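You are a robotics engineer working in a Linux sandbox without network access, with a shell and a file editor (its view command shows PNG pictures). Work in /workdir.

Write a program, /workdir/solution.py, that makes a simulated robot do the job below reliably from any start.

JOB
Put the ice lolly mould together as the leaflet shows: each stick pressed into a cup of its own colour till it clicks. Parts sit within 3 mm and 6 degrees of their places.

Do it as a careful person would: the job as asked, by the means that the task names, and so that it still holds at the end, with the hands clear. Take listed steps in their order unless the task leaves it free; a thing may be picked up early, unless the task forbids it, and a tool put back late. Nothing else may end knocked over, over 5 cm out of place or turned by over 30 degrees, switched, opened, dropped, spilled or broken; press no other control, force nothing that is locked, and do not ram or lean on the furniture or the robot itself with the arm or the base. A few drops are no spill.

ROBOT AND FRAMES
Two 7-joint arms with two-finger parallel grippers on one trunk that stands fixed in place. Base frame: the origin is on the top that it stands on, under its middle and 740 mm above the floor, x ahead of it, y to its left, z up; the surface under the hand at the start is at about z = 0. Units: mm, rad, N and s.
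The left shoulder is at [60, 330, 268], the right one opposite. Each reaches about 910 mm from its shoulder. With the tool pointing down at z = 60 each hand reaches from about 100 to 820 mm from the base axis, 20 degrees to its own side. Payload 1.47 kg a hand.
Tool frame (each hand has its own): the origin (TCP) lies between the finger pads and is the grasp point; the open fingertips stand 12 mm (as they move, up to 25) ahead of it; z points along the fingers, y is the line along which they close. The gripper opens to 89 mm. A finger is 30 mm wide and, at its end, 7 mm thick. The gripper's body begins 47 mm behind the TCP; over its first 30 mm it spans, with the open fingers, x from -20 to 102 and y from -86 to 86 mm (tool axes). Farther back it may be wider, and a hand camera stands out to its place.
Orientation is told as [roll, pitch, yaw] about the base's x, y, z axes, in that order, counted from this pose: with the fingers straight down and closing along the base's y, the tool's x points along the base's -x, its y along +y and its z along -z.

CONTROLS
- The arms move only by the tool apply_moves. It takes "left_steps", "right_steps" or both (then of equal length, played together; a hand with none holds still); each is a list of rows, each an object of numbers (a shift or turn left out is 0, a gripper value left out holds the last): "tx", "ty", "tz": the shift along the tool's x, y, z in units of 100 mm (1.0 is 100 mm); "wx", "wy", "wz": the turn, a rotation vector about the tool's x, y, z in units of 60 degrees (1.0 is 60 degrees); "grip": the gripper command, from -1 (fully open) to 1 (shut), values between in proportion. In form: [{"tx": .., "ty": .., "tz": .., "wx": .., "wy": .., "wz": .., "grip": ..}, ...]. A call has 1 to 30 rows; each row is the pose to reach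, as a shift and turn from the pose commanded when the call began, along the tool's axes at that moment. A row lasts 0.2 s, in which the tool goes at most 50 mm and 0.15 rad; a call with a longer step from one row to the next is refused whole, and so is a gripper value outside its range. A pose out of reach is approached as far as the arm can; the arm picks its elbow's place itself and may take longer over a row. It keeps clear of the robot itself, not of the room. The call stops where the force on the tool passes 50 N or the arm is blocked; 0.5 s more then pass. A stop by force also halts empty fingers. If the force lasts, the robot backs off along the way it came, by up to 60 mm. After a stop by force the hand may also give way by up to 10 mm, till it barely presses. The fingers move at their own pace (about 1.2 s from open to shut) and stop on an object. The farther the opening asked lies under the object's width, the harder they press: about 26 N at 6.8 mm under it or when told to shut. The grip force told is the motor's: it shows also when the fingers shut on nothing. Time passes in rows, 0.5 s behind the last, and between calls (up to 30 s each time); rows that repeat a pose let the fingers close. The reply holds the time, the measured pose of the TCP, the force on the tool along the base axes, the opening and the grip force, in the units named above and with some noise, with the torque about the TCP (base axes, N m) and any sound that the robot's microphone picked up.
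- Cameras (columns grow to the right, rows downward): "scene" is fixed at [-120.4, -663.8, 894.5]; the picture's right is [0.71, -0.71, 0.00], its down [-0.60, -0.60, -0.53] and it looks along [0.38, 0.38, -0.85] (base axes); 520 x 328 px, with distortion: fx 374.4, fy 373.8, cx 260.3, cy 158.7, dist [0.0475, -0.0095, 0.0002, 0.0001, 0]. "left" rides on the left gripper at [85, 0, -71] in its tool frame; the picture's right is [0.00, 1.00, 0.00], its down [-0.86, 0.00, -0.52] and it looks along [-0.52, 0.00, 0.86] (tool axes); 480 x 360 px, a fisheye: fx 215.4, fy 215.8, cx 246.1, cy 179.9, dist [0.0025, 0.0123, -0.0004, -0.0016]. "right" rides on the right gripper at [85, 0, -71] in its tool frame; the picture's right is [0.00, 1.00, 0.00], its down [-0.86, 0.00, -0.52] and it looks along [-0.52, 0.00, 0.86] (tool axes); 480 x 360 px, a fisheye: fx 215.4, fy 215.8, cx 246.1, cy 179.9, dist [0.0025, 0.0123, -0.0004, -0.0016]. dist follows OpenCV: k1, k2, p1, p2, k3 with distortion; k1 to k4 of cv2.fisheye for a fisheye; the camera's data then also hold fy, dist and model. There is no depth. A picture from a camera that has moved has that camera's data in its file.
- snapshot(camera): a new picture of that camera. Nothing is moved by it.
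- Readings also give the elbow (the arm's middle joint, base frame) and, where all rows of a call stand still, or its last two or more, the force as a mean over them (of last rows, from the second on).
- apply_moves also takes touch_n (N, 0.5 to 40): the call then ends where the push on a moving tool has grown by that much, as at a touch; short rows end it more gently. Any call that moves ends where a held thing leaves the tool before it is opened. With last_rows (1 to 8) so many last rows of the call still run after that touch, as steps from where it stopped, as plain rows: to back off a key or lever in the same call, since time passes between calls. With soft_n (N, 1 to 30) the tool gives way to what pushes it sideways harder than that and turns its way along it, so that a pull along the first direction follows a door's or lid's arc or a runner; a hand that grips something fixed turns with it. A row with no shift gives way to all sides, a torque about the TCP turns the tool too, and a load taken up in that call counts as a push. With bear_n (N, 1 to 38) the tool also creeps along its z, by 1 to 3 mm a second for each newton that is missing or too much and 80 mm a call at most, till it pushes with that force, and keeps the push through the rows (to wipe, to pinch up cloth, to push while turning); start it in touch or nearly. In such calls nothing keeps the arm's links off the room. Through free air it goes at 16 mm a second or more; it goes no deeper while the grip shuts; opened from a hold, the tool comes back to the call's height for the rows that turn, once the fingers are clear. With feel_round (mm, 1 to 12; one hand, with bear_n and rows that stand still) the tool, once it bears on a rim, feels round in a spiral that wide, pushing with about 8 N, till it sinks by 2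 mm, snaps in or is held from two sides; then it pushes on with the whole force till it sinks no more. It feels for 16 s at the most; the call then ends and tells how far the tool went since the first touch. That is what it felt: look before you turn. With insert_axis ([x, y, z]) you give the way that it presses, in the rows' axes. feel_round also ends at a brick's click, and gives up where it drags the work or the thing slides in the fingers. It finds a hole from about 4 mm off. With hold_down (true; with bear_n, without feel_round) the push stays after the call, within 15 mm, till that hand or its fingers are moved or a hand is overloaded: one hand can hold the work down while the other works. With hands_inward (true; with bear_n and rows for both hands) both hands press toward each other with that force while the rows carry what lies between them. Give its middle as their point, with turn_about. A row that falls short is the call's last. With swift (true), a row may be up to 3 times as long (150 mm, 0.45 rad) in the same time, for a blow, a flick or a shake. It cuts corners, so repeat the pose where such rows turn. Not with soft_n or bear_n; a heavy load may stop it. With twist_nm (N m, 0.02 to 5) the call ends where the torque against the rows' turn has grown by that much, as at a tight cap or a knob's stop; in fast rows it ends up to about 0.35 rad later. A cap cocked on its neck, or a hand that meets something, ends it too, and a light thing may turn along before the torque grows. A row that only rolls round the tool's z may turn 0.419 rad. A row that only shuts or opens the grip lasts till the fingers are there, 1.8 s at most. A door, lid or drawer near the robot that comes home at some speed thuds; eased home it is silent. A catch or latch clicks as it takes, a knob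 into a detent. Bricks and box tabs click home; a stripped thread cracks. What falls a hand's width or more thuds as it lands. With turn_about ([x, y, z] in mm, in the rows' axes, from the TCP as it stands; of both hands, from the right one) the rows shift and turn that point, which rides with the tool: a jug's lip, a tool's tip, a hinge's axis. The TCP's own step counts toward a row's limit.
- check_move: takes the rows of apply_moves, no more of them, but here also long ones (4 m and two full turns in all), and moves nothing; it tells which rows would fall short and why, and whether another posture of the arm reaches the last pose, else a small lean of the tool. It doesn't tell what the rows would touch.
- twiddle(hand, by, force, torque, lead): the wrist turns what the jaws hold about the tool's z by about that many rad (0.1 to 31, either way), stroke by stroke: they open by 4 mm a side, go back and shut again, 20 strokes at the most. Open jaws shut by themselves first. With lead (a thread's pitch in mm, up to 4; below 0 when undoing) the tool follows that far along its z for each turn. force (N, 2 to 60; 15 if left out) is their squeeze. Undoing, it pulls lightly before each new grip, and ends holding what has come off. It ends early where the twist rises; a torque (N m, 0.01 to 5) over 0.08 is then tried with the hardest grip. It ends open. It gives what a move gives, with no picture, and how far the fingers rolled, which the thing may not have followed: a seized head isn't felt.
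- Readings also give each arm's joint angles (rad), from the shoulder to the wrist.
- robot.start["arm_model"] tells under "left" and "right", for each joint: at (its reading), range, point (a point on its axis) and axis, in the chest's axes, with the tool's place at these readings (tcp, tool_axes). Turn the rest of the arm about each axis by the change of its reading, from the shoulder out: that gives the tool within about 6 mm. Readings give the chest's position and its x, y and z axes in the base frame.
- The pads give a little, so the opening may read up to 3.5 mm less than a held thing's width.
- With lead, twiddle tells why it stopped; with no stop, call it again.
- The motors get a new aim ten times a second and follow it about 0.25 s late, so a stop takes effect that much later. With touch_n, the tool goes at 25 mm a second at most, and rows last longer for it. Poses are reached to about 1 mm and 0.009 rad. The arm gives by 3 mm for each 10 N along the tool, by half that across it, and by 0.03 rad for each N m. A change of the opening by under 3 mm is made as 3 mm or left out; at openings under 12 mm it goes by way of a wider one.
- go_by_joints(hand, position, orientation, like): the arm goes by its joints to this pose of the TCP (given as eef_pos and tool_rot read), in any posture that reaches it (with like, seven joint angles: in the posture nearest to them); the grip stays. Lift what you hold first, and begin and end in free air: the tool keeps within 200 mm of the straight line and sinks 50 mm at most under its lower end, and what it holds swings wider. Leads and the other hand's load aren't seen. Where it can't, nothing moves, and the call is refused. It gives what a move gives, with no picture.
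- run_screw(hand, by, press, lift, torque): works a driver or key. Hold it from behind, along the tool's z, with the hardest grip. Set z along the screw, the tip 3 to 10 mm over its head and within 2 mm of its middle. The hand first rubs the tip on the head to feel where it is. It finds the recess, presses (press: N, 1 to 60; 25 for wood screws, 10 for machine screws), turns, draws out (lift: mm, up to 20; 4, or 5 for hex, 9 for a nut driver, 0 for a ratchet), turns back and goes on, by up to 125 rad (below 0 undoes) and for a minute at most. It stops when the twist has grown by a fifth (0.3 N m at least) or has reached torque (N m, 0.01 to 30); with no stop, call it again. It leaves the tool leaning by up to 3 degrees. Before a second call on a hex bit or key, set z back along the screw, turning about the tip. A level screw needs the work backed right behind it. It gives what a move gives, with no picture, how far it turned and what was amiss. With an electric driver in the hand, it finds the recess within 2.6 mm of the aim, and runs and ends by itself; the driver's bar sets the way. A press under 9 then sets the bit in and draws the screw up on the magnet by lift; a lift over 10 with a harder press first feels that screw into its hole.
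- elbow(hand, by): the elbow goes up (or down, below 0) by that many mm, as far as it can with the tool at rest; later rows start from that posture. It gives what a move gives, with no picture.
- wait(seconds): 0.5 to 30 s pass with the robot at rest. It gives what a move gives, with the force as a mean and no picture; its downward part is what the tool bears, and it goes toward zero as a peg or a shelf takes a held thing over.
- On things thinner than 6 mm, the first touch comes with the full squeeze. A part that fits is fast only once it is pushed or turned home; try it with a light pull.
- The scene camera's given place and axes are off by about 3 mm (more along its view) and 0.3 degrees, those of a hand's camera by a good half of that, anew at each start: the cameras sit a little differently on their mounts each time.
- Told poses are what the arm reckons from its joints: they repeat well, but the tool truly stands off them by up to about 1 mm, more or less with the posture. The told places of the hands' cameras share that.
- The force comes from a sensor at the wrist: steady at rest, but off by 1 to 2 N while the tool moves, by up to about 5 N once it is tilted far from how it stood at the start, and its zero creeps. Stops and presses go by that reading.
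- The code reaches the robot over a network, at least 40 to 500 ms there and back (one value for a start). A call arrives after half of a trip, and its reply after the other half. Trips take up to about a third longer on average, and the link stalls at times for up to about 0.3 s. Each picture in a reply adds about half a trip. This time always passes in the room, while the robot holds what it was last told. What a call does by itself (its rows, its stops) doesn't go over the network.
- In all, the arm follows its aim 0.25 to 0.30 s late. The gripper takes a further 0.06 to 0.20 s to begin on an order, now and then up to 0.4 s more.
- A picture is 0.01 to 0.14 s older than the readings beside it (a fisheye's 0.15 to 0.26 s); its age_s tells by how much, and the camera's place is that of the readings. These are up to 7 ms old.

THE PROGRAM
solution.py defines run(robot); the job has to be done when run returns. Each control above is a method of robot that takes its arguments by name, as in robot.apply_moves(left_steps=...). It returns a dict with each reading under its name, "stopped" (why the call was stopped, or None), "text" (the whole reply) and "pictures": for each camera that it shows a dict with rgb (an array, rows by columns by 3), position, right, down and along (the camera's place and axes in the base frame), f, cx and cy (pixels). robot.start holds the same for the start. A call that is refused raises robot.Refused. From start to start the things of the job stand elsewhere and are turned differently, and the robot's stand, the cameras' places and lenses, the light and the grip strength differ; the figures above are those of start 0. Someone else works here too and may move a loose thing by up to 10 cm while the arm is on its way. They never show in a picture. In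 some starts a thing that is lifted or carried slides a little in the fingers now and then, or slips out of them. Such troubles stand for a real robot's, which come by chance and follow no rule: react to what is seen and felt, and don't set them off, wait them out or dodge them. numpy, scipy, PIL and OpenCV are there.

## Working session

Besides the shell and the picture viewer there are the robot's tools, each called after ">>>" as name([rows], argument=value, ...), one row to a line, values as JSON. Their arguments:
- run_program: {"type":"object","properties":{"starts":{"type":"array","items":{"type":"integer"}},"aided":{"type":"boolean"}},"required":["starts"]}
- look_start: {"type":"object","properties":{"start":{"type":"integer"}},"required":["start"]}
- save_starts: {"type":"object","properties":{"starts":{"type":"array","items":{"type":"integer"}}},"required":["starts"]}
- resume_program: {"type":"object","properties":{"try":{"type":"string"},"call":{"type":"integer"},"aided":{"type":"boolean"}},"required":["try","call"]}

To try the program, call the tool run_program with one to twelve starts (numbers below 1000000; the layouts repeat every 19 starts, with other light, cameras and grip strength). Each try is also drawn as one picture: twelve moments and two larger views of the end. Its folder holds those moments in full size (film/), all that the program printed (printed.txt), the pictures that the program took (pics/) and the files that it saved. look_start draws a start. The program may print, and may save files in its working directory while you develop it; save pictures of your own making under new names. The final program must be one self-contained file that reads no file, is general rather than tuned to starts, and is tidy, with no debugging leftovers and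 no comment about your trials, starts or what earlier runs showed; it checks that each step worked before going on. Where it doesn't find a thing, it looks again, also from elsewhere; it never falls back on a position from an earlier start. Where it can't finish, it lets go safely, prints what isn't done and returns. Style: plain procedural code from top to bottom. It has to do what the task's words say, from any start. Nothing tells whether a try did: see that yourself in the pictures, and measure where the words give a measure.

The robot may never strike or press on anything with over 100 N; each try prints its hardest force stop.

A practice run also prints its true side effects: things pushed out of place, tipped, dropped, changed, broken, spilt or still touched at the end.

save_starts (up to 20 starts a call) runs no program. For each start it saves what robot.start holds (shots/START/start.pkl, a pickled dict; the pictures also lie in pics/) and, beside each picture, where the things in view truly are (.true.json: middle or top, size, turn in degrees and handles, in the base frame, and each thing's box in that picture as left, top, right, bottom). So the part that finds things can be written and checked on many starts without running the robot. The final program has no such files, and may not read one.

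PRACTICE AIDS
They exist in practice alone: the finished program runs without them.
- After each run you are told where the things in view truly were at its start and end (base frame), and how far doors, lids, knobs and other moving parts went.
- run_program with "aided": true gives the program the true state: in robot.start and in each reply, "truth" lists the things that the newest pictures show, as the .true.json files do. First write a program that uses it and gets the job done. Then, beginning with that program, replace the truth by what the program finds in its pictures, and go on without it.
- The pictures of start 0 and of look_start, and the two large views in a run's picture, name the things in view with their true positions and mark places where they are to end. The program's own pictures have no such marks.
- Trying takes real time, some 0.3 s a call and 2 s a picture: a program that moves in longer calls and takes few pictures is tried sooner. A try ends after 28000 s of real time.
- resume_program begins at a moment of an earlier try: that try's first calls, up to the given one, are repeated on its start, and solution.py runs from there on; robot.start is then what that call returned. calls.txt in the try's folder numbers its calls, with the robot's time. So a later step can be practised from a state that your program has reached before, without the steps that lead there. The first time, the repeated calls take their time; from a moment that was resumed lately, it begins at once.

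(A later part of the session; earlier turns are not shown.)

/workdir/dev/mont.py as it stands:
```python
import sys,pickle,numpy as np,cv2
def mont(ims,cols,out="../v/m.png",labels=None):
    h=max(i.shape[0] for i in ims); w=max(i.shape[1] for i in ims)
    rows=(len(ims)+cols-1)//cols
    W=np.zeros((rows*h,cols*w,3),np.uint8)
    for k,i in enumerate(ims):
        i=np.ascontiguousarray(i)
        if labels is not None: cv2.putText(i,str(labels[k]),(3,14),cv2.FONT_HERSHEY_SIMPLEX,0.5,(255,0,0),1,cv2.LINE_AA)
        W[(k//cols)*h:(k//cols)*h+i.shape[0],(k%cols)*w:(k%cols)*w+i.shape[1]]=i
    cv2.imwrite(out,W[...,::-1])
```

```bash
cd /workdir && cat src/d_job.py | head -420
```

```text
# ---------------------------------------------------------------- looking

def snap(job, hand):
    picture = job['robot'].snapshot(camera=hand)['pictures'][hand]
    return make_view(picture, tool(job, hand), gap(job, hand), job['mounts'][hand], job['gains'][hand])


def look_from(job, hand, eye, target=None, yaw=None):
    """A view with the fingers down and the camera at a place, or None where the arm can't get there."""
    wish = tool(job, hand) if yaw is None else turn(Z, yaw) @ DOWN
    goals = np.array([shift(*eye) @ turn(Z, a) @ DOWN @ shift(-85, 0, 71) for a in np.radians(np.arange(0, 360, 15))])
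    points, boxes = obstacles(job, np.array(eye)), gripper_boxes(0, FULL_GAP)
    costs = strain(job, hand, goals) + [(0.4 if yaw is None else 3) * angle_between(wish, goal) for goal in goals]
    costs += [np.inf if clearance(goal, boxes, points) < 25 or goal[0, 3] > WORK_AREA[0][1] else 0 for goal in goals]
    if target is not None:
        costs += 5 * ramp(goals[:, :3, 0] @ unit(target - eye), -0.03, 0.17)
    for i in np.argsort(costs)[:3]:
        if np.isfinite(costs[i]) and travel(job, hand, goals[i], opening=None if job['held'] else FULL_GAP):
            return snap(job, hand)
    return None


def hand_for(point):
    return 'left' if point[1] > -40 else 'right'


def look_round(job, hand, eyes, target=None, yaw=None):
    park(job, other(hand))
    views = [look_from(job, hand, eye, target, yaw) for eye in eyes]
    return [view for view in views if view]


def area_round(point, reach):
    return (point[0] - reach, point[0] + reach), (point[1] - reach, point[1] + reach)


def follow_fixture(job, name, views, needed=0.3):
    """Keeps the rack's or the stand's pose up to date. Tells whether the views show it."""
    edges, old = RACK_EDGES if name == 'rack' else STAND_EDGES, job['fixtures'].get(name)
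    if old is None:
        pose, support = find_fixture(edges, views, area_round(np.mean([view['eye'] for view in views], 0), 330))
    else:
        riders = [dict(part, pose=inverse(old) @ part['pose']) for part in seated(job) if name == 'rack']
        pose, support = fit_fixture(old, edges, views, (4, 3, 2, 2), riders)
        if support < 0.72:
            heading = np.arctan2(old[1, 0], old[0, 0])
            found, better = find_fixture(edges, views, area_round(old[:2, 3], 130), heading, riders)
            if better > support + 0.1:
                pose, support = found, better
    if support > needed:
        job['fixtures'][name] = pose
    return support > needed


def look_at_rack(job, hand, height):
    """Looks at the rack from over both its ends. Gives the views if they show it."""
    rack = job['fixtures']['rack']
    views = look_round(job, hand, [carry(rack, (side * 60, 0, height)) for side in (1, -1)], rack[:3, 3])
    return views if views and follow_fixture(job, 'rack', views) else []


def check_seats(job, views):
    """Strikes a hole's parts off the list of those done where the views show the hole without their colour."""
    rack = job['fixtures']['rack']
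    gone = [hole for kind, hole in job['done'] if views and kind == 'cup'
            and match_seat(job['plan'][hole], carry(rack, (*HOLES[hole], 0)), views, rack)['score'] < -650]
    job['done'] = [(kind, hole) for kind, hole in job['done'] if hole not in gone]


def near_views(views, point, reach):
    return [view for view in views if apart(view['eye'], point) < reach]


def calibrate(job, hand):
    """Finds how a hand's camera sits from views of the rack with the hand turned different ways."""
    centre, views = job['fixtures']['rack'][:3, 3], []
    bearing = np.arctan2(*(centre - job['arms'][hand]['shoulder'])[1::-1]) / 2
    for yaw in bearing + np.array([-1.4, 0, 1.4]):
        views += look_round(job, hand, [centre + (-45 * np.cos(yaw), -45 * np.sin(yaw), 250)], yaw=yaw)
    mount, rack = fit_mount(job['fixtures']['rack'], views)
    if len(views) < 2 or any(fit_fixture(rack, RACK_EDGES, [remount(view, mount)], (2,))[1] < 0.3 for view in views):
        return None
    job['fixtures']['rack'], job['mounts'][hand] = rack, job['mounts'][hand] @ mount
    return mount


def survey(job):
    """Looks over the whole work area, from other places in each round, and lists what is there."""
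    x, y, z = ((0, 0, 0), (70, 60, 20), (-30, -60, 60), (110, -20, 60))[job['surveys'] % 4]
    job['surveys'] += 1
    eyes = dict(left=((185, 130), (145, -10), (225, -150)), right=((205, -300), (225, -450), (145, -580)))
    views = {hand: look_round(job, hand, [(a + x, b + y, 330 + z) for a, b in eyes[hand]], yaw=0.0) for hand in HANDS}
    every = views['left'] + views['right']
    if not every:
        return
    if 'leaflet' not in job['fixtures']:
        pose, plan, score = read_leaflet(every)
        if score > 0.3:
            job['fixtures']['leaflet'], job['printed'] = pose, plan
    job['clutter'] = find_clutter(every, WORK_AREA)
    if not follow_fixture(job, 'rack', every):
        return
    for hand in ('right', 'left'):
        mount = None if hand in job['calibrated'] else calibrate(job, hand)
        if mount is not None:
            job['calibrated'].add(hand)
            views[hand] = [remount(view, mount) for view in views[hand]]
    every = views['left'] + views['right']
    follow_fixture(job, 'stand', views['right'] or every)
    if job['plan'] is None and job['printed']:
        rack = job['fixtures']['rack']
        job['fixtures']['rack'] = rack if rack[0, 1] > 0 else rack @ turn(Z, np.pi)
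        job['plan'] = job['printed']
    check_seats(job, every)
    job['loose'] = []
    for area in (WORK_AREA, WHOLE_TOP)[:job['surveys']]:
        if len(job['loose'] + job['done']) < 2 * len(HOLES):
            found, job['unsure'] = find_parts(every, job['fixtures'], seated(job) + job['loose'], area)
            job['loose'] += found
    sort_out(job)


def seat_error(job, part, hole):
    """How far a part is from a seat: sideways, upward, and in angle."""
    off = inverse(seat_pose(job, part['kind'], hole)) @ part['pose']
    angle = min(angle_between(off, flip) for flip in (np.eye(4), turn(Z, np.pi)))
    return np.linalg.norm(carry(off, 55 * Z)[:2]), off[2, 3], angle


def sort_out(job):
    """Counts a loose cup that sits in its hole as done, and leaves a stick in its cup to be pressed home."""
    for hole, colour in enumerate(job['plan'] or ()):
        for part in job['loose']:
            aside, up, angle = seat_error(job, part, hole)
            if part['colour'] != colour or (('cup', hole) in job['done']) == (part['kind'] == 'cup'):
                continue
            if part['kind'] == 'cup' and aside < 4 and abs(up) < 6 and angle < 0.14:
                job['done'].append(('cup', hole))
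            elif part['kind'] == 'cup' or aside > 7 or up > 25 or angle > 0.3:
                continue
            job['loose'] = [one for one in job['loose'] if one is not part]


def renew(job, views, point):
    """Renews all that is known round a point. Tells whether the views make plain what is there."""
    for name in ('rack', 'stand'):
        if name in job['fixtures'] and near_views(views, job['fixtures'][name][:3, 3], 170):
            follow_fixture(job, name, views)
    kept = []
    for part in job['loose']:
        distance = apart(middle(part), point)
        if distance > 150:
            kept.append(part)
        elif distance > 30:
            again = judge_part(fit_part(part, views, job['fixtures'], (3, 2), (3,) * 6), views, job['fixtures'])
            if again['score'] > -150:
                kept.append(part if again['support'] < part['support'] else again)
    found, unsure = find_parts(views, job['fixtures'], seated(job) + kept, area_round(point, 140))
    job['loose'] = kept + found
    job['unsure'] = [(colour, spot) for colour, spot in job['unsure'] if apart(spot, point) > 50]
    sort_out(job)
    return any(apart(middle(part), point) < 35 for part in found) or all(apart(spot, point) > 35 for _, spot in unsure)


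def look_closely(job, hand, point):
    """Looks at a spot from two sides, and from others if that leaves it unclear. Gives the last views."""
    along = job['fixtures']['stand'][:3, 0] if 'stand' in job['fixtures'] else Y
    along = along if along @ (tool(job, hand)[:3, 3] - point) > 0 else -along
    toward = unit((job['arms'][hand]['shoulder'] - point) * (1, 1, 0))
    for angle, reach in ((0, 60), (1.6, 55), (0.8, 90)):
        aside = carry(turn(Z, angle), reach * along)
        views = look_round(job, hand, [np.r_[point[:2], 250] + side * aside for side in (1, -1)], point)
        if len(views) < 2:
            views += look_round(job, hand, [np.r_[point[:2], 290] + side * 70 * toward for side in (1, -1)], point)
        if not views or renew(job, views, point):
            break
    return views


def see_held(job, views, fresh=False):
    """Measures how the part sits in the fingers: it may have slid down, and in a fresh grasp it may have swung."""
    held = job['held']
    now, grasp = tool(job, held['hand']), held['grasp']
    views = without(views, [part for part in job['loose'] + seated(job) if part['colour'] == held['part']['colour']])
    known, pinch = now @ inverse(grasp['pose']), now @ shift(z=15)
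    closing, level = np.abs(grasp['pose'][:3, 1]), 1 - known[2, :3] ** 2
    firm = np.r_[0.2 + (5 if fresh else 10) * level + 5 * closing, np.full(3, 10 if fresh else 30)] / len(views)
    slid = [shift(z=-slide) @ known for slide in (0, 7, 14, 21)]
    swung = [pinch @ turn(axis, angle) @ inverse(pinch) @ known
             for axis in (X, Y, Z) for angle in (-0.45, -0.2, 0.2, 0.45)]
    fits = []
    for poses, stiffness, bonus in ((slid, firm, 1.3), (swung, np.r_[0.3 + 3 * closing, 0.1, 0.1, 0.1], 1.6)):
        if not fits or (fresh and fits[0]['support'] < 0.55):
            for pose in poses:
                fit = fit_part(dict(held['part'], pose=pose), views, {}, (6, 4, 3, 2), stiffness)
                fits.append(judge_part(fit, views, {}))
            fits = [max(fits, key=lambda fit: fit['edges'] * fit['support'] * (bonus if fit is fits[0] else 1))]
    if fits[0]['support'] > 0.45 and fits[0]['edges'] > 10:
        held['grasp'] = dict(grasp, pose=inverse(fits[0]['pose']) @ now)


# ---------------------------------------------------------------- choosing

def seat_costs(job, kind, hole):
    """For each hand and each grasp, the cost of seating a part so."""
    return {hand: ways_to_seat(job, hand, job['grasps'][kind], kind, hole)[0].min(1) for hand in HANDS}


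def ways_on(job, kind, grasp, taker_costs):
    """The cheapest grasps with which the other hand can take a part over, each with its cost."""
    grasps = job['grasps'][kind]
    costs = taker_costs + [one['cost'] for one in grasps]
    order = np.argsort(costs)[:min(40, np.isfinite(costs).sum())]
    room = fit_together(grasp, [grasps[i] for i in order])
    ways = [(costs[i] + crowding(space - 1), grasps[i]) for i, space in zip(order, room) if space > 2]
    return sorted(ways, key=lambda way: way[0])


def ways_to_pick(job, part, seats, tweaks):
    """Ways to pick a part up that lead on to its seat, each with its cost."""
    free = free_grasps(job, part, tweaks)[:90]
    ways = []
    for hand in HANDS if free else ():
        costs = [way['cost'] for way in free] + strain(job, hand, np.array([part['pose'] @ way['aim'] for way in free]))
        for rank, i in enumerate(np.argsort(costs)[:np.isfinite(costs).sum()]):
            onward = seats[hand][free[i]['index']]
            if onward > 6 and rank < 14:
                passes = ways_on(job, part['kind'], free[i]['grasp'], seats[other(hand)])
                onward = min(onward, 6 + passes[0][0] if passes else np.inf, 14 + seats[hand].min())
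            if np.isfinite(onward):
                ways.append(dict(free[i], cost=costs[i] + onward, hand=hand))
    return ways


def best_way(job, parts, seats):
    """The cheapest way to pick one of some parts up, or None. Finer variants are tried while all ways are awkward."""
    ways = []
    for tweaks in TWEAKS:
        if all(way['cost'] > 20 for way in ways):
            ways += [way for part in parts for way in ways_to_pick(job, part, seats, tweaks)]
    return min(ways, key=lambda way: way['cost'], default=None)


def ways_to_meet(job, takers):
    """Poses in the air at which the held part can change hands, cheapest first."""
    giver, grasp = job['held']['hand'], job['held']['grasp']
    across = -Y if giver == 'left' else Y
    things = [middle(part) for part in job['loose']] + [job['fixtures']['rack'][:3, 3]]
    ways = []
    for cost, taken in takers:
        a, b = grasp['pose'], taken['pose']
        side = unit(a[:3, 2] - b[:3, 2])
        down = unit(np.cross(side, np.cross(a[:3, 2] + b[:3, 2] - 0.01 * a[:3, 0], side)))
        level = np.eye(4)
        level[:3, :3] = np.array([-Z, across, np.cross(-Z, across)]).T @ np.array([down, side, np.cross(down, side)])
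        level = level @ shift(*(a[:3, 3] + b[:3, 3]) / -2)
        for place in ((220, 20, 235), (300, 60, 235), (240, -80, 235)):
            beneath = 2 * ramp(min(apart(thing, place) for thing in things), 160, 40)
            for yaw in (-0.6, 0, 0.6):
                for roll in (-0.35, 0, 0.35):
                    ways.append(dict(cost=cost + beneath + 0.3 * abs(yaw) + abs(roll), grasp=taken,
                                     pose=shift(*place) @ turn(Z, yaw) @ turn(X, roll) @ level))
    giving = strain(job, giver, np.array([way['pose'] @ grasp['pose'] for way in ways]))
    taking = strain(job, other(giver), np.array([way['pose'] @ way['grasp']['pose'] for way in ways]))
    ways = [dict(way, cost=way['cost'] + extra) for way, extra in zip(ways, giving + taking) if np.isfinite(extra)]
    ways.sort(key=lambda way: way['cost'])
    return [way for way in ways[:12] if min(room_for(one, way['pose'], 30, obstacles(job, way['pose'][:3, 3]))
                                            for one in (grasp, way['grasp'])) > 20]


# ---------------------------------------------------------------- handling

def close_on(job, hand, goal, grasp, spare):
    """Feels its way to a grasp and shuts the fingers. Backs out and tells so if that fails."""
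    start, back = tool(job, hand), goal @ shift(z=-APPROACH)
    move(job, hand, [back, goal], step=5, touch_n=5)
    short = (inverse(tool(job, hand)) @ goal)[2, 3]
    if job['reply']['stopped'] and short < 5:
        move(job, hand, [tool(job, hand) @ shift(z=-0.7)])
    if short < 5:
        set_gap(job, hand, 0)
        if grasp['width'] - 7.5 < gap(job, hand) < grasp['width'] + 5:
            return True
        set_gap(job, hand, grasp['width'] + spare)
    move(job, hand, [back, start] if short < APPROACH - 5 else [start], step=20)
    return False


def draw_out(job, hand, part):
    """Draws a grasped part out sideways if some of it lies under the rack's top."""
    rack, start = job['fixtures']['rack'], tool(job, hand)
    local = carry(inverse(rack) @ part['pose'], SKIN[part['kind']])
    within = local[(np.abs(local[:, :2]) < (94, 63)).all(1)]
    if len(within) and within[:, 2].max() < 56:
        side = np.sign(local[:, 1].mean())
        out = side * rack[:3, 1] * (67 - (side * within[:, 1]).min())
        move(job, hand, [shift(z=6) @ start, shift(*out + 6 * Z) @ start], step=5, touch_n=4)


def pick_up(job, way, views):
    """Takes a loose part and lifts it. Gives what came of it."""
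    hand, part, grasp = way['hand'], way['part'], way['grasp']
    park(job, other(hand))
    goal, opening = part['pose'] @ way['aim'], grasp['width'] + way['spare']
    points, boxes = obstacles(job, middle(part), part), gripper_boxes(0, opening)
    starts = [goal @ shift(z=-APPROACH - 30)] + [shift(z=up) @ goal @ shift(z=-APPROACH) for up in (30, 45, 60)]
    start = max(starts, key=lambda pose: min(clearance(pose, boxes, points), 8))
    if not travel(job, hand, start, [goal, shift(z=90) @ goal], opening):
        job['shunned'][hand].append((goal, 30))
        return 'out of reach'
    if abs(gap(job, hand) - opening) > 3.5:
        set_gap(job, hand, opening)
    view = snap(job, hand)
    seen = fit_part(part, views + [view, view], job['fixtures'], (5, 4, 3, 2))
    if judge_part(seen, [view], job['fixtures'])['support'] < 0.3:
        job['shunned'][hand].append((goal, 1))
        return 'moved'
    if not close_on(job, hand, seen['pose'] @ way['aim'], grasp, way['spare']):
        job['shunned'][hand].append((goal, 2))
        return 'missed'
    job['loose'] = [one for one in job['loose'] if one is not part]
    job['held'] = dict(hand=hand, part=part, grasp=grasp)
    draw_out(job, hand, seen)
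    low = tool(job, hand)
    move(job, hand, [shift(z=55) @ low], step=12)
    move(job, hand, [raised(tool(job, hand), low[2, 3] + 90)], step=30)
    see_held(job, [snap(job, hand)], fresh=True)
    return 'held'


def hand_over(job, takers):
    """Passes the held part to the other hand in the air. Tells whether that worked."""
    held = job['held']
    giver, taker = held['hand'], other(held['hand'])
    for way in ways_to_meet(job, takers)[:4]:
        grasp = way['grasp']
        park(job, taker)
        given, goal = way['pose'] @ held['grasp']['pose'], way['pose'] @ grasp['pose']
        if not travel(job, giver, given, [given @ shift(z=-90)]):
            job['shunned'][giver].append((given, 3))
            continue
        if not travel(job, taker, goal @ shift(z=-150), [goal], grasp['width'] + 22):
            job['shunned'][taker].append((goal, 3))
            continue
        move(job, taker, [goal @ shift(z=-60)], opening=grasp['width'] + 22)
        see_held(job, [snap(job, giver), snap(job, taker)], fresh=True)
        goal = tool(job, giver) @ inverse(held['grasp']['pose']) @ grasp['pose']
        fits = fit_together(held['grasp'], [grasp])[0] >= 0 and in_reach(job, taker, [goal])
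        if not fits or not close_on(job, taker, goal, grasp, 22):
            job['shunned'][taker].append((way['pose'] @ grasp['pose'], 3))
            move(job, taker, [tool(job, taker) @ shift(z=-90)])
            return False
        pose = tool(job, giver) @ inverse(held['grasp']['pose'])
        set_gap(job, giver, held['grasp']['width'] + 12)
        job['held'] = dict(held, hand=taker, grasp=dict(grasp, pose=inverse(pose) @ tool(job, taker)))
        move(job, giver, [tool(job, giver) @ shift(z=-90)], step=20)
        see_held(job, [snap(job, giver), snap(job, taker)], fresh=True)
        park(job, giver)
        return True
    park(job, taker)
    return False


def let_go(job):
    hand, grasp = job['held']['hand'], job['held']['grasp']
    job['held'] = None
    set_gap(job, hand, grasp['width'] + 13)
    move(job, hand, [shift(z=45) @ tool(job, hand)], step=15)
    move(job, hand, [shift(z=35) @ tool(job, hand)], opening=FULL_GAP)


def height_over(job, hand, goal):
    return tool(job, hand)[2, 3] - goal[2, 3]


def lower_cup(job, seat):
    """Lowers the held cup into its hole and lets go. Leans it a little to each side if its foot rests on the rim."""
    hand, band = job['held']['hand'], shift(z=65)
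    for lean in ((0, 0, 0), (0.07, 0, 0), (-0.07, 0, 0), (0, 0.08, 0), (0, -0.08, 0)):
        goal = seat @ band @ turn(lean) @ inverse(band) @ job['held']['grasp']['pose']
        move(job, hand, [shift(z=66) @ goal])
        if move(job, hand, [shift(z=11) @ goal], step=5, touch_n=6):
            move(job, hand, [shift(z=-5) @ goal], step=3, touch_n=4)
        if height_over(job, hand, goal) < 12:
            let_go(job)
            return 'seated'
        move(job, hand, [raised(tool(job, hand), goal[2, 3] + 66)], step=15)
    return 'stuck'


def push(job, hand, **options):
    """Pushes firmly down on what the hand touches, unless that has clicked already, and eases off again."""
    if not job['clicked']:
        down = -Z @ tool(job, hand)[:3, :3]
        act(job, 'apply_moves', **{hand + '_steps': [{}] * 8}, bear_n=30, insert_axis=down.tolist(), **options)
    load = job['reply'][hand + '_ft_force'][2]
    if load > 4:
        move(job, hand, [shift(z=0.3 * load) @ tool(job, hand)])


def press_stick(job, seat):
    """Presses the held stick into its cup and lets go. Feels round for the cup's mouth if the plug rests on the rim.

    A firm push is kept for a plug that has found the mouth: on the rim it would wedge the stick and drag the rack.
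    """
    hand = job['held']['hand']
    goal = seat @ job['held']['grasp']['pose']
    move(job, hand, [shift(z=62) @ goal])
    move(job, hand, [shift(z=11) @ goal], step=5, touch_n=6)
    job['clicked'], entered = False, height_over(job, hand, goal) < 38
    if entered:
        move(job, hand, [shift(z=-6) @ goal], step=1.2, touch_n=8)
        push(job, hand, feel_round=5)
        if height_over(job, hand, goal) < 4:
            push(job, hand)
    if job['clicked'] or height_over(job, hand, goal) < 1:
        let_go(job)
        return 'seated' if job['clicked'] else 'left in the cup'
    move(job, hand, [raised(tool(job, hand), goal[2, 3] + 62)], step=15)
    return 'on the rim' if entered else 'stuck'
```

```bash
cd /workdir && sed -n 420,700p src/d_job.py
```

```text
    return 'on the rim' if entered else 'stuck'


def press_home(job, hole):
    """Feels with shut fingers for a stick in a cup and presses it down. Gives what came of it."""
    top = seat_pose(job, 'stick', hole) @ shift(z=HEIGHT['stick'] + tip_reach(0))
    goals = np.array([top @ turn(Z, yaw) @ DOWN for yaw in np.radians(np.arange(0, 360, 30))])
    points, boxes = obstacles(job, top[:3, 3]), gripper_boxes(0, 0)
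    room = [crowding(clearance(shift(z=-4) @ goal, boxes, points)) for goal in goals]
    ways = sorted((cost, hand, i) for hand in HANDS for i, cost in enumerate(strain(job, hand, goals) + room)
                  if np.isfinite(cost))
    for _, hand, i in ways[:4]:
        park(job, other(hand))
        if travel(job, hand, shift(z=45) @ goals[i], [goals[i]], opening=0):
            set_gap(job, hand, 0)
            move(job, hand, [shift(z=-5) @ goals[i]], step=3, touch_n=4)
            job['clicked'] = False
            felt = job['reply']['stopped'] and height_over(job, hand, goals[i]) > -3
            if felt:
                push(job, hand)
            home = job['clicked'] or abs(height_over(job, hand, goals[i])) < 2.5
            move(job, hand, [shift(z=45) @ tool(job, hand)], step=15)
            return 'empty' if not felt else 'seated' if home else 'on the rim'
    return 'out of reach'


def seat_held(job, hole, flip, rack_seen):
    """Carries the held part over its seat, measures both and puts it in. Gives what came of it.

    The rack has to show from over the seat, unless it has just been seen from higher up.
    """
    held = job['held']
    hand, kind = held['hand'], held['part']['kind']
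    hover = shift(z=70 if kind == 'cup' else 62)
    park(job, other(hand))
    goal = seat_pose(job, kind, hole) @ flip @ held['grasp']['pose']
    if np.linalg.norm((hover @ goal - tool(job, hand))[:3, 3]) > 15 or angle_between(goal, tool(job, hand)) > 0.2:
        if not travel(job, hand, hover @ goal, [goal]):
            job['shunned'][hand].append((goal, 30))
            return 'out of reach'
    view = snap(job, hand)
    part = dict(held['part'], pose=tool(job, hand) @ inverse(held['grasp']['pose']))
    if not follow_fixture(job, 'rack', without([view], [part]), 0.42) and not rack_seen:
        return 'rack seen' if look_at_rack(job, hand, 350) else 'rack lost'
    see_held(job, [view])
    seat = seat_pose(job, kind, hole) @ flip
    goal = seat @ held['grasp']['pose']
    if np.linalg.norm((hover @ goal - tool(job, hand))[:3, 3]) > 15 or angle_between(goal, tool(job, hand)) > 0.2:
        return 'moved'
    outcome = lower_cup(job, seat) if kind == 'cup' else press_stick(job, seat)
    if outcome == 'stuck':
        job['shunned'][hand].append((goal, 12))
    return outcome


def put_down(job):
    """Lays the held part on a free spot of the table, or where it is if no such spot is in reach."""
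    hand, part, grasp = (job['held'][key] for key in ('hand', 'part', 'grasp'))
    body = carry(inverse(grasp['pose']), SKIN[part['kind']])
    park(job, other(hand))
    spots = np.array([(x, y, 0.0) for x in range(160, 381, 40) for y in range(-640, 241, 40)])
    room = [apart(obstacles(job, spot), spot).min(initial=130) for spot in spots]
    costs = np.abs(np.linalg.norm(spots - job['arms'][hand]['shoulder'], axis=1) - 450) / 10 - room
    height = max(body[:, 2].max() - 2, tip_reach(0))
    spots = spots[np.argsort(costs)[:6]]
    for goal in [shift(x, y, height) @ turn(Z, yaw) @ DOWN for x, y, _ in spots for yaw in (0, 1.5, -1.5)]:
        if travel(job, hand, shift(z=70) @ goal, [goal]):
            break
    move(job, hand, [shift(z=height - tool(job, hand)[2, 3]) @ tool(job, hand)], step=5, touch_n=4)
    let_go(job)


def ways_to_regrasp(job, hole, cost):
    """Grasps by the other hand that lead to a seat, at once or by handing the part back, each with its cost."""
    hand, grasp, kind = job['held']['hand'], job['held']['grasp'], job['held']['part']['kind']
    seats = seat_costs(job, kind, hole)
    takers, back = ways_on(job, kind, grasp, seats[other(hand)]), 8 + seats[hand].min()
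    if back >= min([cost - 6] + [way[0] for way in takers]):
        return takers
    leans = np.array([abs(one['pose'][2, 2]) for one in job['grasps'][kind]])
    sideways = ways_on(job, kind, grasp, np.where(leans < 0.3, leans, np.inf))
    return [(back + extra, one) for extra, one in sideways if ways_on(job, kind, one, seats[hand])]


def deliver(job, hole):
    """Brings the held part to its seat, by way of the other hand if need be. Gives what came of it."""
    kind, outcomes = job['held']['part']['kind'], []
    while len(outcomes) < 9 and outcomes.count('stuck') < 2 and 'rack lost' not in outcomes:
        costs, flips = ways_to_seat(job, job['held']['hand'], [job['held']['grasp']], kind, hole)
        cost = costs.min()
        takers = ways_to_regrasp(job, hole, cost) if cost > 8 else []
        if takers and takers[0][0] + 6 < min(cost, 30):
            outcomes.append(hand_over(job, takers[:4]))
        elif cost < 30:
            outcomes.append(seat_held(job, hole, flips[costs.argmin()], outcomes[-1:] == ['rack seen']))
        else:
            outcomes.append('stuck')
        if not job['held']:
            return outcomes[-1]
    put_down(job)
    return 'put down'


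def candidates(job, kind, colour):
    return [part for part in job['loose'] if part['kind'] == kind and part['colour'] == colour]


def on_rack(job, parts):
    return [part for part in parts if is_over(job['fixtures'], 'rack', middle(part))]


def fetch(job, hole, parts, seats, views):
    """Picks up the handiest of some parts that the views show, and seats it. Gives what came of it."""
    for _ in range(5):
        way = best_way(job, parts, seats)
        outcome = pick_up(job, way, views) if way else 'blocked'
        if outcome != 'out of reach':
            break
    return deliver(job, hole) if outcome == 'held' else outcome


def reseat_stick(job, hole):
    """Takes a stick that lies on its cup's rim and puts it in anew. Gives what came of it."""
    colour, views = job['plan'][hole], look_at_rack(job, hand_for(job['fixtures']['rack'][:3, 3]), 280)
    views = without(views, [part for part in seated(job) if part['colour'] == colour])
    part = views and match_on_rim(colour, seat_pose(job, 'stick', hole), views, job['fixtures'])
    if not part or part['support'] < 0.45:
        return 'not found'
    job['loose'] = [one for one in job['loose'] if apart(middle(one), middle(part)) > 40]
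    return fetch(job, hole, [part], seat_costs(job, 'stick', hole), views)


def fill(job, kind, hole):
    """Finds a part for a hole and seats it. Gives what came of it."""
    colour = job['plan'][hole]
    wanted = job['plan'].count(colour) - sum(part['kind'] == kind and part['colour'] == colour for part in seated(job))
    if kind == 'stick' and len(candidates(job, kind, colour)) < wanted:
        outcome = press_home(job, hole)
        if outcome in ('seated', 'on the rim'):
            return outcome if outcome == 'seated' else reseat_stick(job, hole)
    for spot in [spot for one, spot in job['unsure'] if one == colour][:3]:
        if len(candidates(job, kind, colour)) < wanted:
            look_closely(job, hand_for(spot), spot)
    if (kind, hole) in job['done']:
        return 'seated'
    parts = on_rack(job, candidates(job, kind, colour)) or candidates(job, kind, colour)
    if not parts:
        return 'not found'
    rest = [one for one in job['loose'] if all(one is not part for part in parts)]
    seats = seat_costs(dict(job, loose=rest), kind, hole)
    way = best_way(job, parts, seats)
    spot = middle(way['part'] if way else parts[0])
    views = look_closely(job, way['hand'] if way else hand_for(spot), spot)
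    parts = [part for part in candidates(job, kind, colour) if apart(middle(part), spot) < 60]
    if not parts or (kind, hole) in job['done']:
        return 'moved'
    return fetch(job, hole, parts, seats, views)


def new_job(robot):
    """All that the program knows, as it stands before the first look.

    fixtures: the poses of the rack, the stand and the leaflet; plan: the colour for each hole;
    loose: the parts still to be seated; unsure: coloured spots that want a closer look;
    done: the kind and hole of each seated part; held: the part in a hand, with the grasp;
    mounts, gains: the corrections of the cameras' poses and colours;
    shunned: poses that did not work, each with a penalty.
    """
    chest = np.array(robot.start['chest position'])
    arms = {hand: dict(model, chest=chest, shoulder=chest + model['point'][0])
            for hand, model in robot.start['arm_model'].items()}
    columns = [(*arm['shoulder'][:2], 70, 340) for arm in arms.values()] + [(*chest[:2], 60, 200)]
    trunk = np.array([(x + radius * np.cos(a), y + radius * np.sin(a), z) for x, y, radius, top in columns
                      for a in np.arange(0, 6.28, 0.1) for z in range(0, top, 7)])
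    return dict(robot=robot, reply=robot.start, arms=arms, trunk=trunk, clutter=np.zeros((0, 3)),
                mounts={hand: np.eye(4) for hand in HANDS}, calibrated=set(), shunned={hand: [] for hand in HANDS},
                gains={hand: white_balance(robot.start['pictures'][hand]) for hand in HANDS},
                grasps={kind: list_grasps(kind) for kind in PIECES}, least_room=1, surveys=0,
                fixtures={}, printed=None, plan=None, loose=[], unsure=[], done=[], held=None, clicked=False)


def run(robot):
    job = new_job(robot)
    while (job['plan'] is None or len(job['calibrated']) < len(HANDS)) and job['surveys'] < 4:
        survey(job)
    if job['plan'] is None:
        print('Nothing is done: the rack or the leaflet was not found.')
        return
    tasks = [(kind, hole) for kind in PIECES for hole in range(len(HOLES))]
    setbacks = dict.fromkeys(tasks, 0)
    while True:
        ready = [(kind, hole) for kind, hole in tasks if (kind, hole) not in job['done'] and setbacks[kind, hole] < 8
                 and (kind == 'cup' or ('cup', hole) in job['done'])]
        if not ready:
            break
        task = min(ready, key=lambda one: (not on_rack(job, candidates(job, one[0], job['plan'][one[1]])),
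                                           tasks.index(one) // 3, setbacks[one]))
        job['least_room'] = np.clip(2 - setbacks[task], -3, 1)
        try:
            outcome = fill(job, *task)
        except Dropped:
            outcome = 'dropped'
        setbacks[task] += 1
        if outcome == 'seated' and task not in job['done']:
            job['done'].append(task)
        if outcome in ('not found', 'dropped', 'put down'):
            survey(job)
        if len(job['done']) == len(tasks):
            check_seats(job, look_at_rack(job, 'right', 300))
    for hand in HANDS:
        park(job, hand)
    for kind, hole in tasks:
        if (kind, hole) not in job['done']:
            print(f"Not done: the {COLOURS[job['plan'][hole]]} {kind} for hole {hole + 1}.")
    if len(job['done']) == len(tasks):
        print('The mould is put together.')
```

```bash
cd /workdir && ls runs/042_start185 && sed -n 175,195p runs/042_start185/calls.txt | cut -c1-260; cat dev/lib.py | head -60; cat dev/wrap.py
```

```text
calls.txt
film
film.png
log.txt
pics
printed.txt
rec.pkl
solution.py
175 298.1 s apply_moves
176 299.5 s apply_moves
177 299.8 s snapshot
178 300.1 s snapshot
179 300.6 s check_move
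180 304.0 s apply_moves
181 306.1 s apply_moves
182 308.0 s apply_moves
183 309.8 s apply_moves
184 310.0 s snapshot
185 310.4 s snapshot
186 310.9 s check_move
187 313.3 s apply_moves
188 313.6 s check_move
189 316.3 s apply_moves
190 316.6 s snapshot
191 317.8 s apply_moves
192 322.2 s apply_moves
193 324.3 s apply_moves
194 325.7 s apply_moves
195 327.1 s apply_moves
import pickle,glob,time,sys
exec(''.join(open(f).read() for f in sorted(glob.glob('/workdir/src/[a-d]_*.py'))))
def load(run): return pickle.load(open((glob.glob(f'/workdir/runs/{run}/log.pkl')+glob.glob(f'/workdir/runs/{run}*/log.pkl'))[0],'rb'))
def tool_of(st,h):
    T=np.eye(4); T[:3,:3]=Rotation.from_euler('xyz',st[h+'_tool_rot']).as_matrix(); T=T@DOWN; T[:3,3]=st[h+'_eef_pos']; return T
def views_of(L):
    out=[]
    for l in L:
        v=make_view(l['pic'],tool_of(l['state'],l['cam']),l['state'][l['cam']+'_finger_gap'],np.eye(4)); v['tag']=l['tag']; v['cam']=l['cam']; v['rgb']=l['pic']['rgb']; out.append(v)
    return out
def truth_of(L):
    T={}
    for l in L:
        for t in l['truth']:
            if 'centre' in t: T[(t['name'],tuple(t['centre']))]=t
    return list(T.values())
def yaw_of(p): return np.degrees(np.arctan2(p[1,0],p[0,0]))
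def w180(a): return (a+90)%180-90
def draw(view,parts,fix={},s=2):
    im=cv2.resize(view['rgb'],None,fx=s,fy=s,interpolation=cv2.INTER_CUBIC)
    def dots(P,c):
        for u,v in (project(view,P)+.5)*s-.5:
            if 0<=u<im.shape[1]-1 and 0<=v<im.shape[0]-1: im[int(round(v)),int(round(u))]=c
    for p in parts:
        try: dots(part_outline(view,p)[0],(0,255,255))
        except Exception as e: pass
    for n,e in (('rack',RACK_EDGES),('stand',STAND_EDGES)):
        if n in fix: dots(fixture_outline(view,fix[n],e)[0],(255,0,0))
    return im
from mont import mont
def rec(run):
    r=pickle.load(open(glob.glob(f'/workdir/runs/{run}/rec.pkl')[0],'rb'))
    for s in r['snaps']: s['pic']['rgb']=cv2.imdecode(s['pic']['rgb'],1)
    d=glob.glob(f'/workdir/runs/{run}/rec.pkl')[0][:-8]
    import os
    r['gains']={h:(white_balance(dict(rgb=cv2.imread(f'{d}/pics/000_{h}.png')[...,::-1])) if os.path.exists(f'{d}/pics/000_{h}.png') and not os.environ.get('NOWB') else np.ones(3,np.float32)) for h in HANDS}
    return r
def vw(r,i,mounts=None):
    s=r['snaps'][i]; mounts=mounts or r['states'][-1]['job']['mounts']
    v=make_view(s['pic'],s['tool'],s['gap'],mounts[s['hand']],r['gains'][s['hand']]); v['rgb']=s['pic']['rgb']; return v
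def zoom(view,c,parts=(),size=130,px=450,fix={}):
    c=np.array(c,float); ax,P=window(view,c,px,size/px)
    view=dict(view); im=np.ascontiguousarray(sample(view,'rgb',P)); fr=sample(view,'marks',P)[...,3]
    im[(cv2.dilate(fr,np.ones((3,3)))>0.02)&(fr<=0.02)]=(255,0,0)
    for p in parts:
        pts,n=part_outline(view,p); o,tr=find_edges(view,pts,n,2.5,p['colour'])
        for q,t in zip(flatten(view,c,ax,pts)*px/size+px/2,tr): cv2.circle(im,(int(q[0]),int(q[1])),1,(0,255,255) if t>.5 else (255,0,255),-1)
    return im[::-1,::-1]
_G={}
def jobof(r,i):
    st=r['states'][i]
    if not _G:
        class R: start=pickle.load(open('/workdir/shots/0/start.pkl','rb'))
        _G.update(new_job(R))
    job=dict(_G,shunned={h:[] for h in HANDS}); job.update(st['job']); job['fixtures']=dict(job['fixtures']); job['reply']=st['reply']
    if job['held']: job['held']=dict(job['held'])
    return job
def heldpart(job):
    h=job['held']; return dict(h['part'],pose=tool(job,h['hand'])@inverse(h['grasp']['pose']))


# ======== development logging only ========
import pickle as _pk, time as _tm, traceback as _tb
_L = dict(f=None, depth=0, truth=None, snaps=[], job=None, states=[], calls=0, faults=0)
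FAULT = 0.0
def _log(*a):
    job = _L['job']
    _L['f'].write(f"{job['reply']['time'] if job else 0:6.1f} c{_L['calls']:<4d}" + '  ' * _L['depth'] + ' '.join(str(x) for x in a) + '\n'); _L['f'].flush()
def _v(v, n=1): return np.round(np.asarray(v, float), n).tolist()
def _p(part):
    pose = part['pose']; c = middle(part); tilt = np.degrees(np.arccos(np.clip(pose[2, 2], -1, 1))); yaw = np.degrees(np.arctan2(pose[1, 0], pose[0, 0]))
    s = f"{COLOURS[part['colour']][:2]}-{part['kind']}{_v(c, 0)} t{tilt:.0f} y{yaw:.0f} sup{part.get('support', 0):.2f} sc{part.get('score', 0):.0f}"
    ts = [t for t in _L['truth'] or [] if t['name'] == f"{COLOURS[part['colour']]} lolly {part['kind']}"]
    if ts:
        t = min(ts, key=lambda t: np.linalg.norm(c - t['centre']))
        s += f" ERR{_v(c - t['centre'])} dt{tilt - t['tilt']:.0f} dy{(yaw - t['yaw'] + 90) % 180 - 90:.0f}"
    return s
def _g(g): a = g['pose']; return f"w{g['width']} z{_v(a[:3, 2], 2)} tip{_v(a[:3, 3] + tip_reach(g['width']) * a[:3, 2])}"
def _fx(job, name):
    if name not in job['fixtures']: return 'none'
    p = job['fixtures'][name]; yaw = np.degrees(np.arctan2(p[1, 0], p[0, 0])); s = f"{_v(p[:2, 3])} y{yaw:.1f}"
    ts = [t for t in _L['truth'] or [] if t['name'] == {'rack': 'lolly rack', 'stand': 'lolly stick board'}.get(name)]
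    return s + (f" ERR{_v(p[:2, 3] - ts[0]['centre'][:2])} {(yaw - ts[0]['yaw'] + 90) % 180 - 90:.1f}" if ts else '')
def _wrap(name, before=None, after=None):
    f = globals().get(name)
    if f is None: return
    def g(*a, **k):
        _L['job'] = a[0]
        if before: _log(name, before(*a, **k)); _L['depth'] += 1
        try: r = f(*a, **k)
        except Dropped:
            if name == 'fill': _log('fill -> DROPPED')
            raise
        finally:
            if before: _L['depth'] -= 1
        t = after(r, *a, **k) if after else None
        if t is not None: _log(name, '->', t)
        return r
    globals()[name] = g
def _state(job):
    import copy
    _L['states'].append(dict(calls=_L['calls'], snaps=len(_L['snaps']), job=copy.deepcopy({k: v for k, v in job.items() if k not in ('robot', 'grasps', 'trunk', 'reply')}), reply={k: v for k, v in job['reply'].items() if k not in ('pictures', 'text', 'truth')}))
    return f"S{len(_L['states']) - 1}"
def _held(job):
    h = job['held']
    if not h: return 'NOTHING HELD'
    return h['hand'] + ' ' + _p(dict(h['part'], pose=tool(job, h['hand']) @ inverse(h['grasp']['pose']), support=_L.get('sup', 0), score=_L.get('edges', 0))) + ' ' + _g(h['grasp']) + f" gap {gap(job, h['hand'])} P{len(_L['snaps']) - 1}"
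_judge = judge_part
def judge_part(part, views, fixtures):
    r = _judge(part, views, fixtures)
    if not fixtures and r['edges'] > _L.get('edges', 0): _L['sup'], _L['edges'] = r['support'], r['edges']
    return r
_wrap('fill', lambda job, kind, hole: f"{kind} {hole} {COLOURS[job['plan'][hole]]} {_state(job)}", lambda r, *a: str(r).upper() if r != 'seated' else r)
_wrap('survey', lambda job: job['surveys'], lambda r, job: f"rack {_fx(job, 'rack')} stand {_fx(job, 'stand')} leaflet {_fx(job, 'leaflet')} plan {job['plan']} loose {len(job['loose'])} unsure {[(c, _v(s[:2], 0)) for c, s in job['unsure']]} mounts {[_v(m[:3, 3]) for m in job['mounts'].values()]}")
_wrap('look_closely', None, lambda r, job, hand, p: f"{hand} {_v(p, 0)} views {len(r)} P{len(_L['snaps']) - 1} loose {len(job['loose'])} " + ' | '.join(_p(q) for q in job['loose'] if np.linalg.norm((middle(q) - p)[:2]) < 45) + ' ' + _state(job))
_wrap('pick_up', lambda job, way, views: f"{way['hand']} cost {way['cost']:.1f} {_g(way['grasp'])} spare {way['spare']} skew {np.degrees(angle_between(way['aim'], way['grasp']['pose'])):.0f}", lambda r, *a: None if r == 'held' else r.upper())
_wrap('close_on', None, lambda r, job, hand, goal, grasp, spare: f"{r} gap {gap(job, hand)} off {_v((inverse(goal) @ tool(job, hand))[:3, 3])}")
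_see = see_held
def see_held(job, views, **k):
    _L['sup'] = _L['edges'] = 0
    if job['held']: _state(job)
    r = _see(job, views, **k); _log('see_held ->', _held(job), f"S{len(_L['states']) - 1}"); return r
_wrap('hand_over', lambda job, takers: _g(takers[0][1]) + ' ' + _state(job), lambda r, *a: None if r else 'FAILED')
_wrap('seat_held', None, lambda r, *a: None if r == 'seated' else r.upper())
for _n in ('lower_cup', 'press_stick', 'press_home', 'reseat_stick'): _wrap(_n, None, lambda r, job, *a: f"{r} rack {_fx(job, 'rack')}")
_hov = height_over
def height_over(job, hand, goal):
    _log('off', _v(tool(job, hand)[:3, 3] - goal[:3, 3]), 'F', job['reply'][hand + '_ft_force']); return _hov(job, hand, goal)
_wrap('check_seats', None, lambda r, job, views: f"{len(job['done'])} P{len(_L['snaps']) - 1} {_state(job)}")
_wrap('travel', None, lambda r, job, hand, goal, *a, **k: None if r else f"FAILED {hand} {_v(goal[:3, 3], 0)} z{_v(goal[:3, 2], 2)}")
_wrap('follow_fixture', None, lambda r, job, name, views, *a: None if r else f"LOST {name}")
_wrap('draw_out', None, lambda r, job, hand, part: f"{_v(tool(job, hand)[:3, 3])}" if job['reply']['stopped'] else None)
_wrap('put_down', lambda job: 'PUT DOWN', lambda r, job: r)
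def _moved(truth):
    for t in truth or []:
        if 'centre' in t and not t['name'].endswith(('cup', 'stick')):
            old = _L.setdefault('where', {}).get(t['name']); _L['where'][t['name']] = t
            if old and np.linalg.norm(np.array(old['centre']) - t['centre']) > 5: _log('TRUTH MOVED', t['name'], old['centre'], old.get('yaw'), '->', t['centre'], t.get('yaw'))
class _Robot:
    def __init__(self, robot): self.r = robot; self.start = robot.start; self.Refused = robot.Refused
    def __getattr__(self, name):
        def call(**k):
            _L['calls'] += 1
            job = _L['job']
            if FAULT and name == 'apply_moves' and job and job['held'] and job['held']['hand'] + '_steps' in k and 'touch_n' not in k and 'bear_n' not in k:
                key = job['held']['hand'] + '_steps'; rows = k[key]
                if len(rows) > 3 and 'grip' not in rows[0] and _L['faults'] < 4 and _RNG.random() < FAULT:
                    _L['faults'] += 1; n = max(1, int(len(rows) * _RNG.random() ** 0.4 + 0.5)); _L['calls'] += 2
                    r = self.r.apply_moves(**{key: rows[:n]}); self.r.apply_moves(**{key: [dict(grip=grip_value(job['held']['grasp']['width'] + 22))]})
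                    _log('INJECTED DROP', r[job['held']['hand'] + '_eef_pos']); return self.r.apply_moves(**{key: [dict(grip=1.0)]})
            try: r = getattr(self.r, name)(**k)
            except self.r.Refused as e:
                _log('REFUSED', name, str(e)[:200]); raise
            if name == 'snapshot':
                job = _L['job']; h = k['camera']; _moved(r.get('truth')); _L['truth'] = r.get('truth')
                if h != 'scene':
                    pic = dict(r['pictures'][h]); pic['rgb'] = cv2.imencode('.png', pic['rgb'])[1]
                    _L['snaps'].append(dict(pic=pic, hand=h, tool=tool(job, h), gap=gap(job, h), truth=r.get('truth'), calls=_L['calls']))
            elif name == 'check_move':
                if 'every row is in reach' not in r: _log('check:', r['text'][:230].replace('\n', ' '))
            else:
                hs = [h for h in HANDS if h + '_steps' in k or k.get('hand') == h]
                if name == 'go_by_joints': _log('go_by_joints', hs, _v(k['position'], 0), 'like', _v(k.get('like', [])), 'q', _v(r[hs[0] + '_joint angles']))
                if r.get('stopped') or 'heard' in r: _log('stop:' if r.get('stopped') else 'sound:', str(r.get('stopped'))[:70], r.get('heard', ''), [(r[h + '_eef_pos'], r[h + '_ft_force']) for h in hs])
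            return r
        return call
_run = run
_MODEL = {'left': {'at': [0.84387, 0.13648, 0.0466, 1.49732, -0.00663, 1.50849, -2.25165], 'range': [[-3.05433, 3.05433], [-2.02458, 2.05949], [-3.05433, 3.05433], [-0.05236, 3.15905], [-3.05433, 3.05433], [-1.65806, 3.10669], [-3.05433, 3.05433]], 'point': [[60.0, 330.0, 0.0], [60.0, 330.0, 0.0], [86.5, 300.2, 290.3], [119.2, 259.8, 283.2], [337.7, -9.4, 339.0], [337.7, -9.4, 339.0], [385.5, -68.5, 241.9]], 'axis': [[0.0, 0.0, -1.0], [0.7472, 0.6646, 0.0], [-0.0904, 0.1017, -0.9907], [0.7771, 0.6294, -0.0063], [-0.6278, 0.7758, 0.0629], [0.7774, 0.6291, 0.0003], [0.0001, -0.0006, 1.0]], 'slides': [False, False, False, False, False, False, False], 'tcp': [385.5, -68.4, 92.1], 'tool_axes': [[-1.0, 0.0005, 0.0001], [0.0005, 1.0, 0.0006], [-0.0001, 0.0006, -1.0]]}, 'right': {'at': [-0.94736, -0.65502, 0.33877, 2.18166, 0.20316, 1.58563, 2.47121], 'range': [[-3.05433, 3.05433], [-2.02458, 2.05949], [-3.05433, 3.05433], [-0.05236, 3.15905], [-3.05433, 3.05433], [-1.65806, 3.10669], [-3.05433, 3.05433]], 'point': [[60.0, -330.0, 0.0], [60.0, -330.0, 0.0], [-44.2, -185.1, 232.4], [-7.1, -206.8, 262.5], [269.8, -406.9, 343.9], [269.8, -406.9, 343.9], [329.3, -454.3, 246.9]], 'axis': [[0.0, 0.0, 1.0], [0.8119, 0.5838, 0.0], [-0.3557, 0.4946, 0.793], [0.612, 0.7645, -0.2024], [0.7826, -0.6223, 0.0159], [0.6224, 0.7827, -0.0007], [0.0003, -0.0012, -1.0]], 'slides': [False, False, False, False, False, False, False], 'tcp': [329.3, -454.5, 97.1], 'tool_axes': [[-1.0, 0.0013, -0.0003], [0.0013, 1.0, -0.0012], [0.0003, -0.0012, -1.0]]}}
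def run(robot):
    global _RNG; _RNG = np.random.default_rng(int(abs(robot.start['left_eef_pos'][0] * 1000 + robot.start['pictures'].get('scene', {}).get('f', 1) * 77)))
    robot.start.setdefault('arm_model', _MODEL)
    for h in HANDS:
        if h not in robot.start['pictures']: robot.start['pictures'][h] = robot.snapshot(camera=h)['pictures'][h]
    _L['f'] = open('log.txt', 'w'); t0 = _tm.process_time(); t1 = _tm.time()
    try: _run(_Robot(robot))
    except Exception: _log(_tb.format_exc()); print('EXCEPTION')
    _log('END cpu %.0f real %.0f' % (_tm.process_time() - t0, _tm.time() - t1), 'done', len(_L['job']['done']))
    _pk.dump(dict(snaps=_L['snaps'], states=_L['states']), open('rec.pkl', 'wb'))
```

```bash
cd /workdir && grep -n "c1[6-9][0-9] " runs/042_start185/log.txt | cut -c1-260; grep -h "TRUTH MOVED" runs/0[3-4]*/log.txt | cut -c1-200 | grep -i -v "rack\|board" | head -30
```

```text
69: 250.7 c160   check: right hand would fall short: row 3, 4, 5, 6, 7, 8, 9, 10, 11, 16, 17 (row 3: joint 1, 7 at its end (1 is at the shoulder); short by 19.0 mm and 0.279 rad; another posture of the arm reaches the last pose)
70: 250.7 c161   check: right hand would fall short: row 3, 4, 5, 6, 7, 8, 9, 10, 17, 18 (row 3: joint 1, 7 at its end (1 is at the shoulder); short by 19.0 mm and 0.279 rad; another posture of the arm reaches the last pose)
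71: 255.1 c163   REFUSED go_by_joints it found no way there; nothing moved
72: 257.1 c165   REFUSED go_by_joints it found no way there; nothing moved
73: 257.1 c165   travel -> FAILED right [222.0, -278.0, 161.0] z[0.01, -0.0, -1.0]
74: 257.1 c165   seat_held -> OUT OF REACH
75: 257.1 c165   hand_over w41 z[0.0, -1.0, 0.0] tip[0.0, -8.0, 31.0] S12
76: 272.0 c173     see_held -> right pu-cup[303.0, 73.0, 208.0] t45 y-1 sup0.67 sc54 ERR[0.1, -1.2, 2.0] dt0 dy-0 w24 z[-0.04, -0.01, -1.0] tip[-0.9, 0.5, 64.8] gap 24.0 P27 S13
77: 278.9 c176     close_on -> True gap 42.0 off [-0.5, -0.2, 0.0]
78: 282.1 c180     see_held -> left pu-cup[303.0, 75.0, 207.0] t45 y-2 sup0.68 sc40 ERR[0.1, 0.7, 0.9] dt0 dy-1 w41 z[0.01, -1.0, -0.01] tip[0.0, -8.7, 33.4] gap 42.0 P29 S14
79: 287.3 c183     go_by_joints ['right'] [410.0, -640.0, 290.0] like [-0.7, -0.0, -0.0, 1.9, -0.0, 1.3, -0.7] q [-0.7, -0.0, -0.0, 1.9, 0.0, 1.3, -0.7]
80: 291.2 c183   hand_over w42 z[0.0, -0.0, -1.0] tip[0.0, -0.0, 61.0] S15
81: 299.5 c189     TRUTH MOVED lolly mould leaflet [500.0, -262.0, 133.0] -89.0 -> [508.0, -257.0, 133.0] -89.0
82: 299.5 c190     see_held -> left pu-cup[299.0, 69.0, 214.0] t44 y-0 sup0.79 sc52 ERR[-0.7, -0.2, -0.2] dt-1 dy-0 w41 z[0.01, -1.0, -0.01] tip[0.3, -7.2, 32.8] gap 42.0 P31 S16
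83: 306.1 c193     close_on -> True gap 42.0 off [-0.1, -0.1, -0.6]
84: 309.8 c197     see_held -> right pu-cup[299.0, 69.0, 213.0] t45 y-0 sup0.82 sc61 ERR[-0.6, -0.2, -0.6] dt-0 dy-0 w42 z[0.0, -0.01, -1.0] tip[-0.1, 0.7, 61.8] gap 42.0 P33 S17
 732.9 c440     TRUTH MOVED lolly mould leaflet [499.0, -245.0, 133.0] -90.0 -> [506.0, -248.0, 133.0] -89.0
 299.5 c189     TRUTH MOVED lolly mould leaflet [500.0, -262.0, 133.0] -89.0 -> [508.0, -257.0, 133.0] -89.0
```

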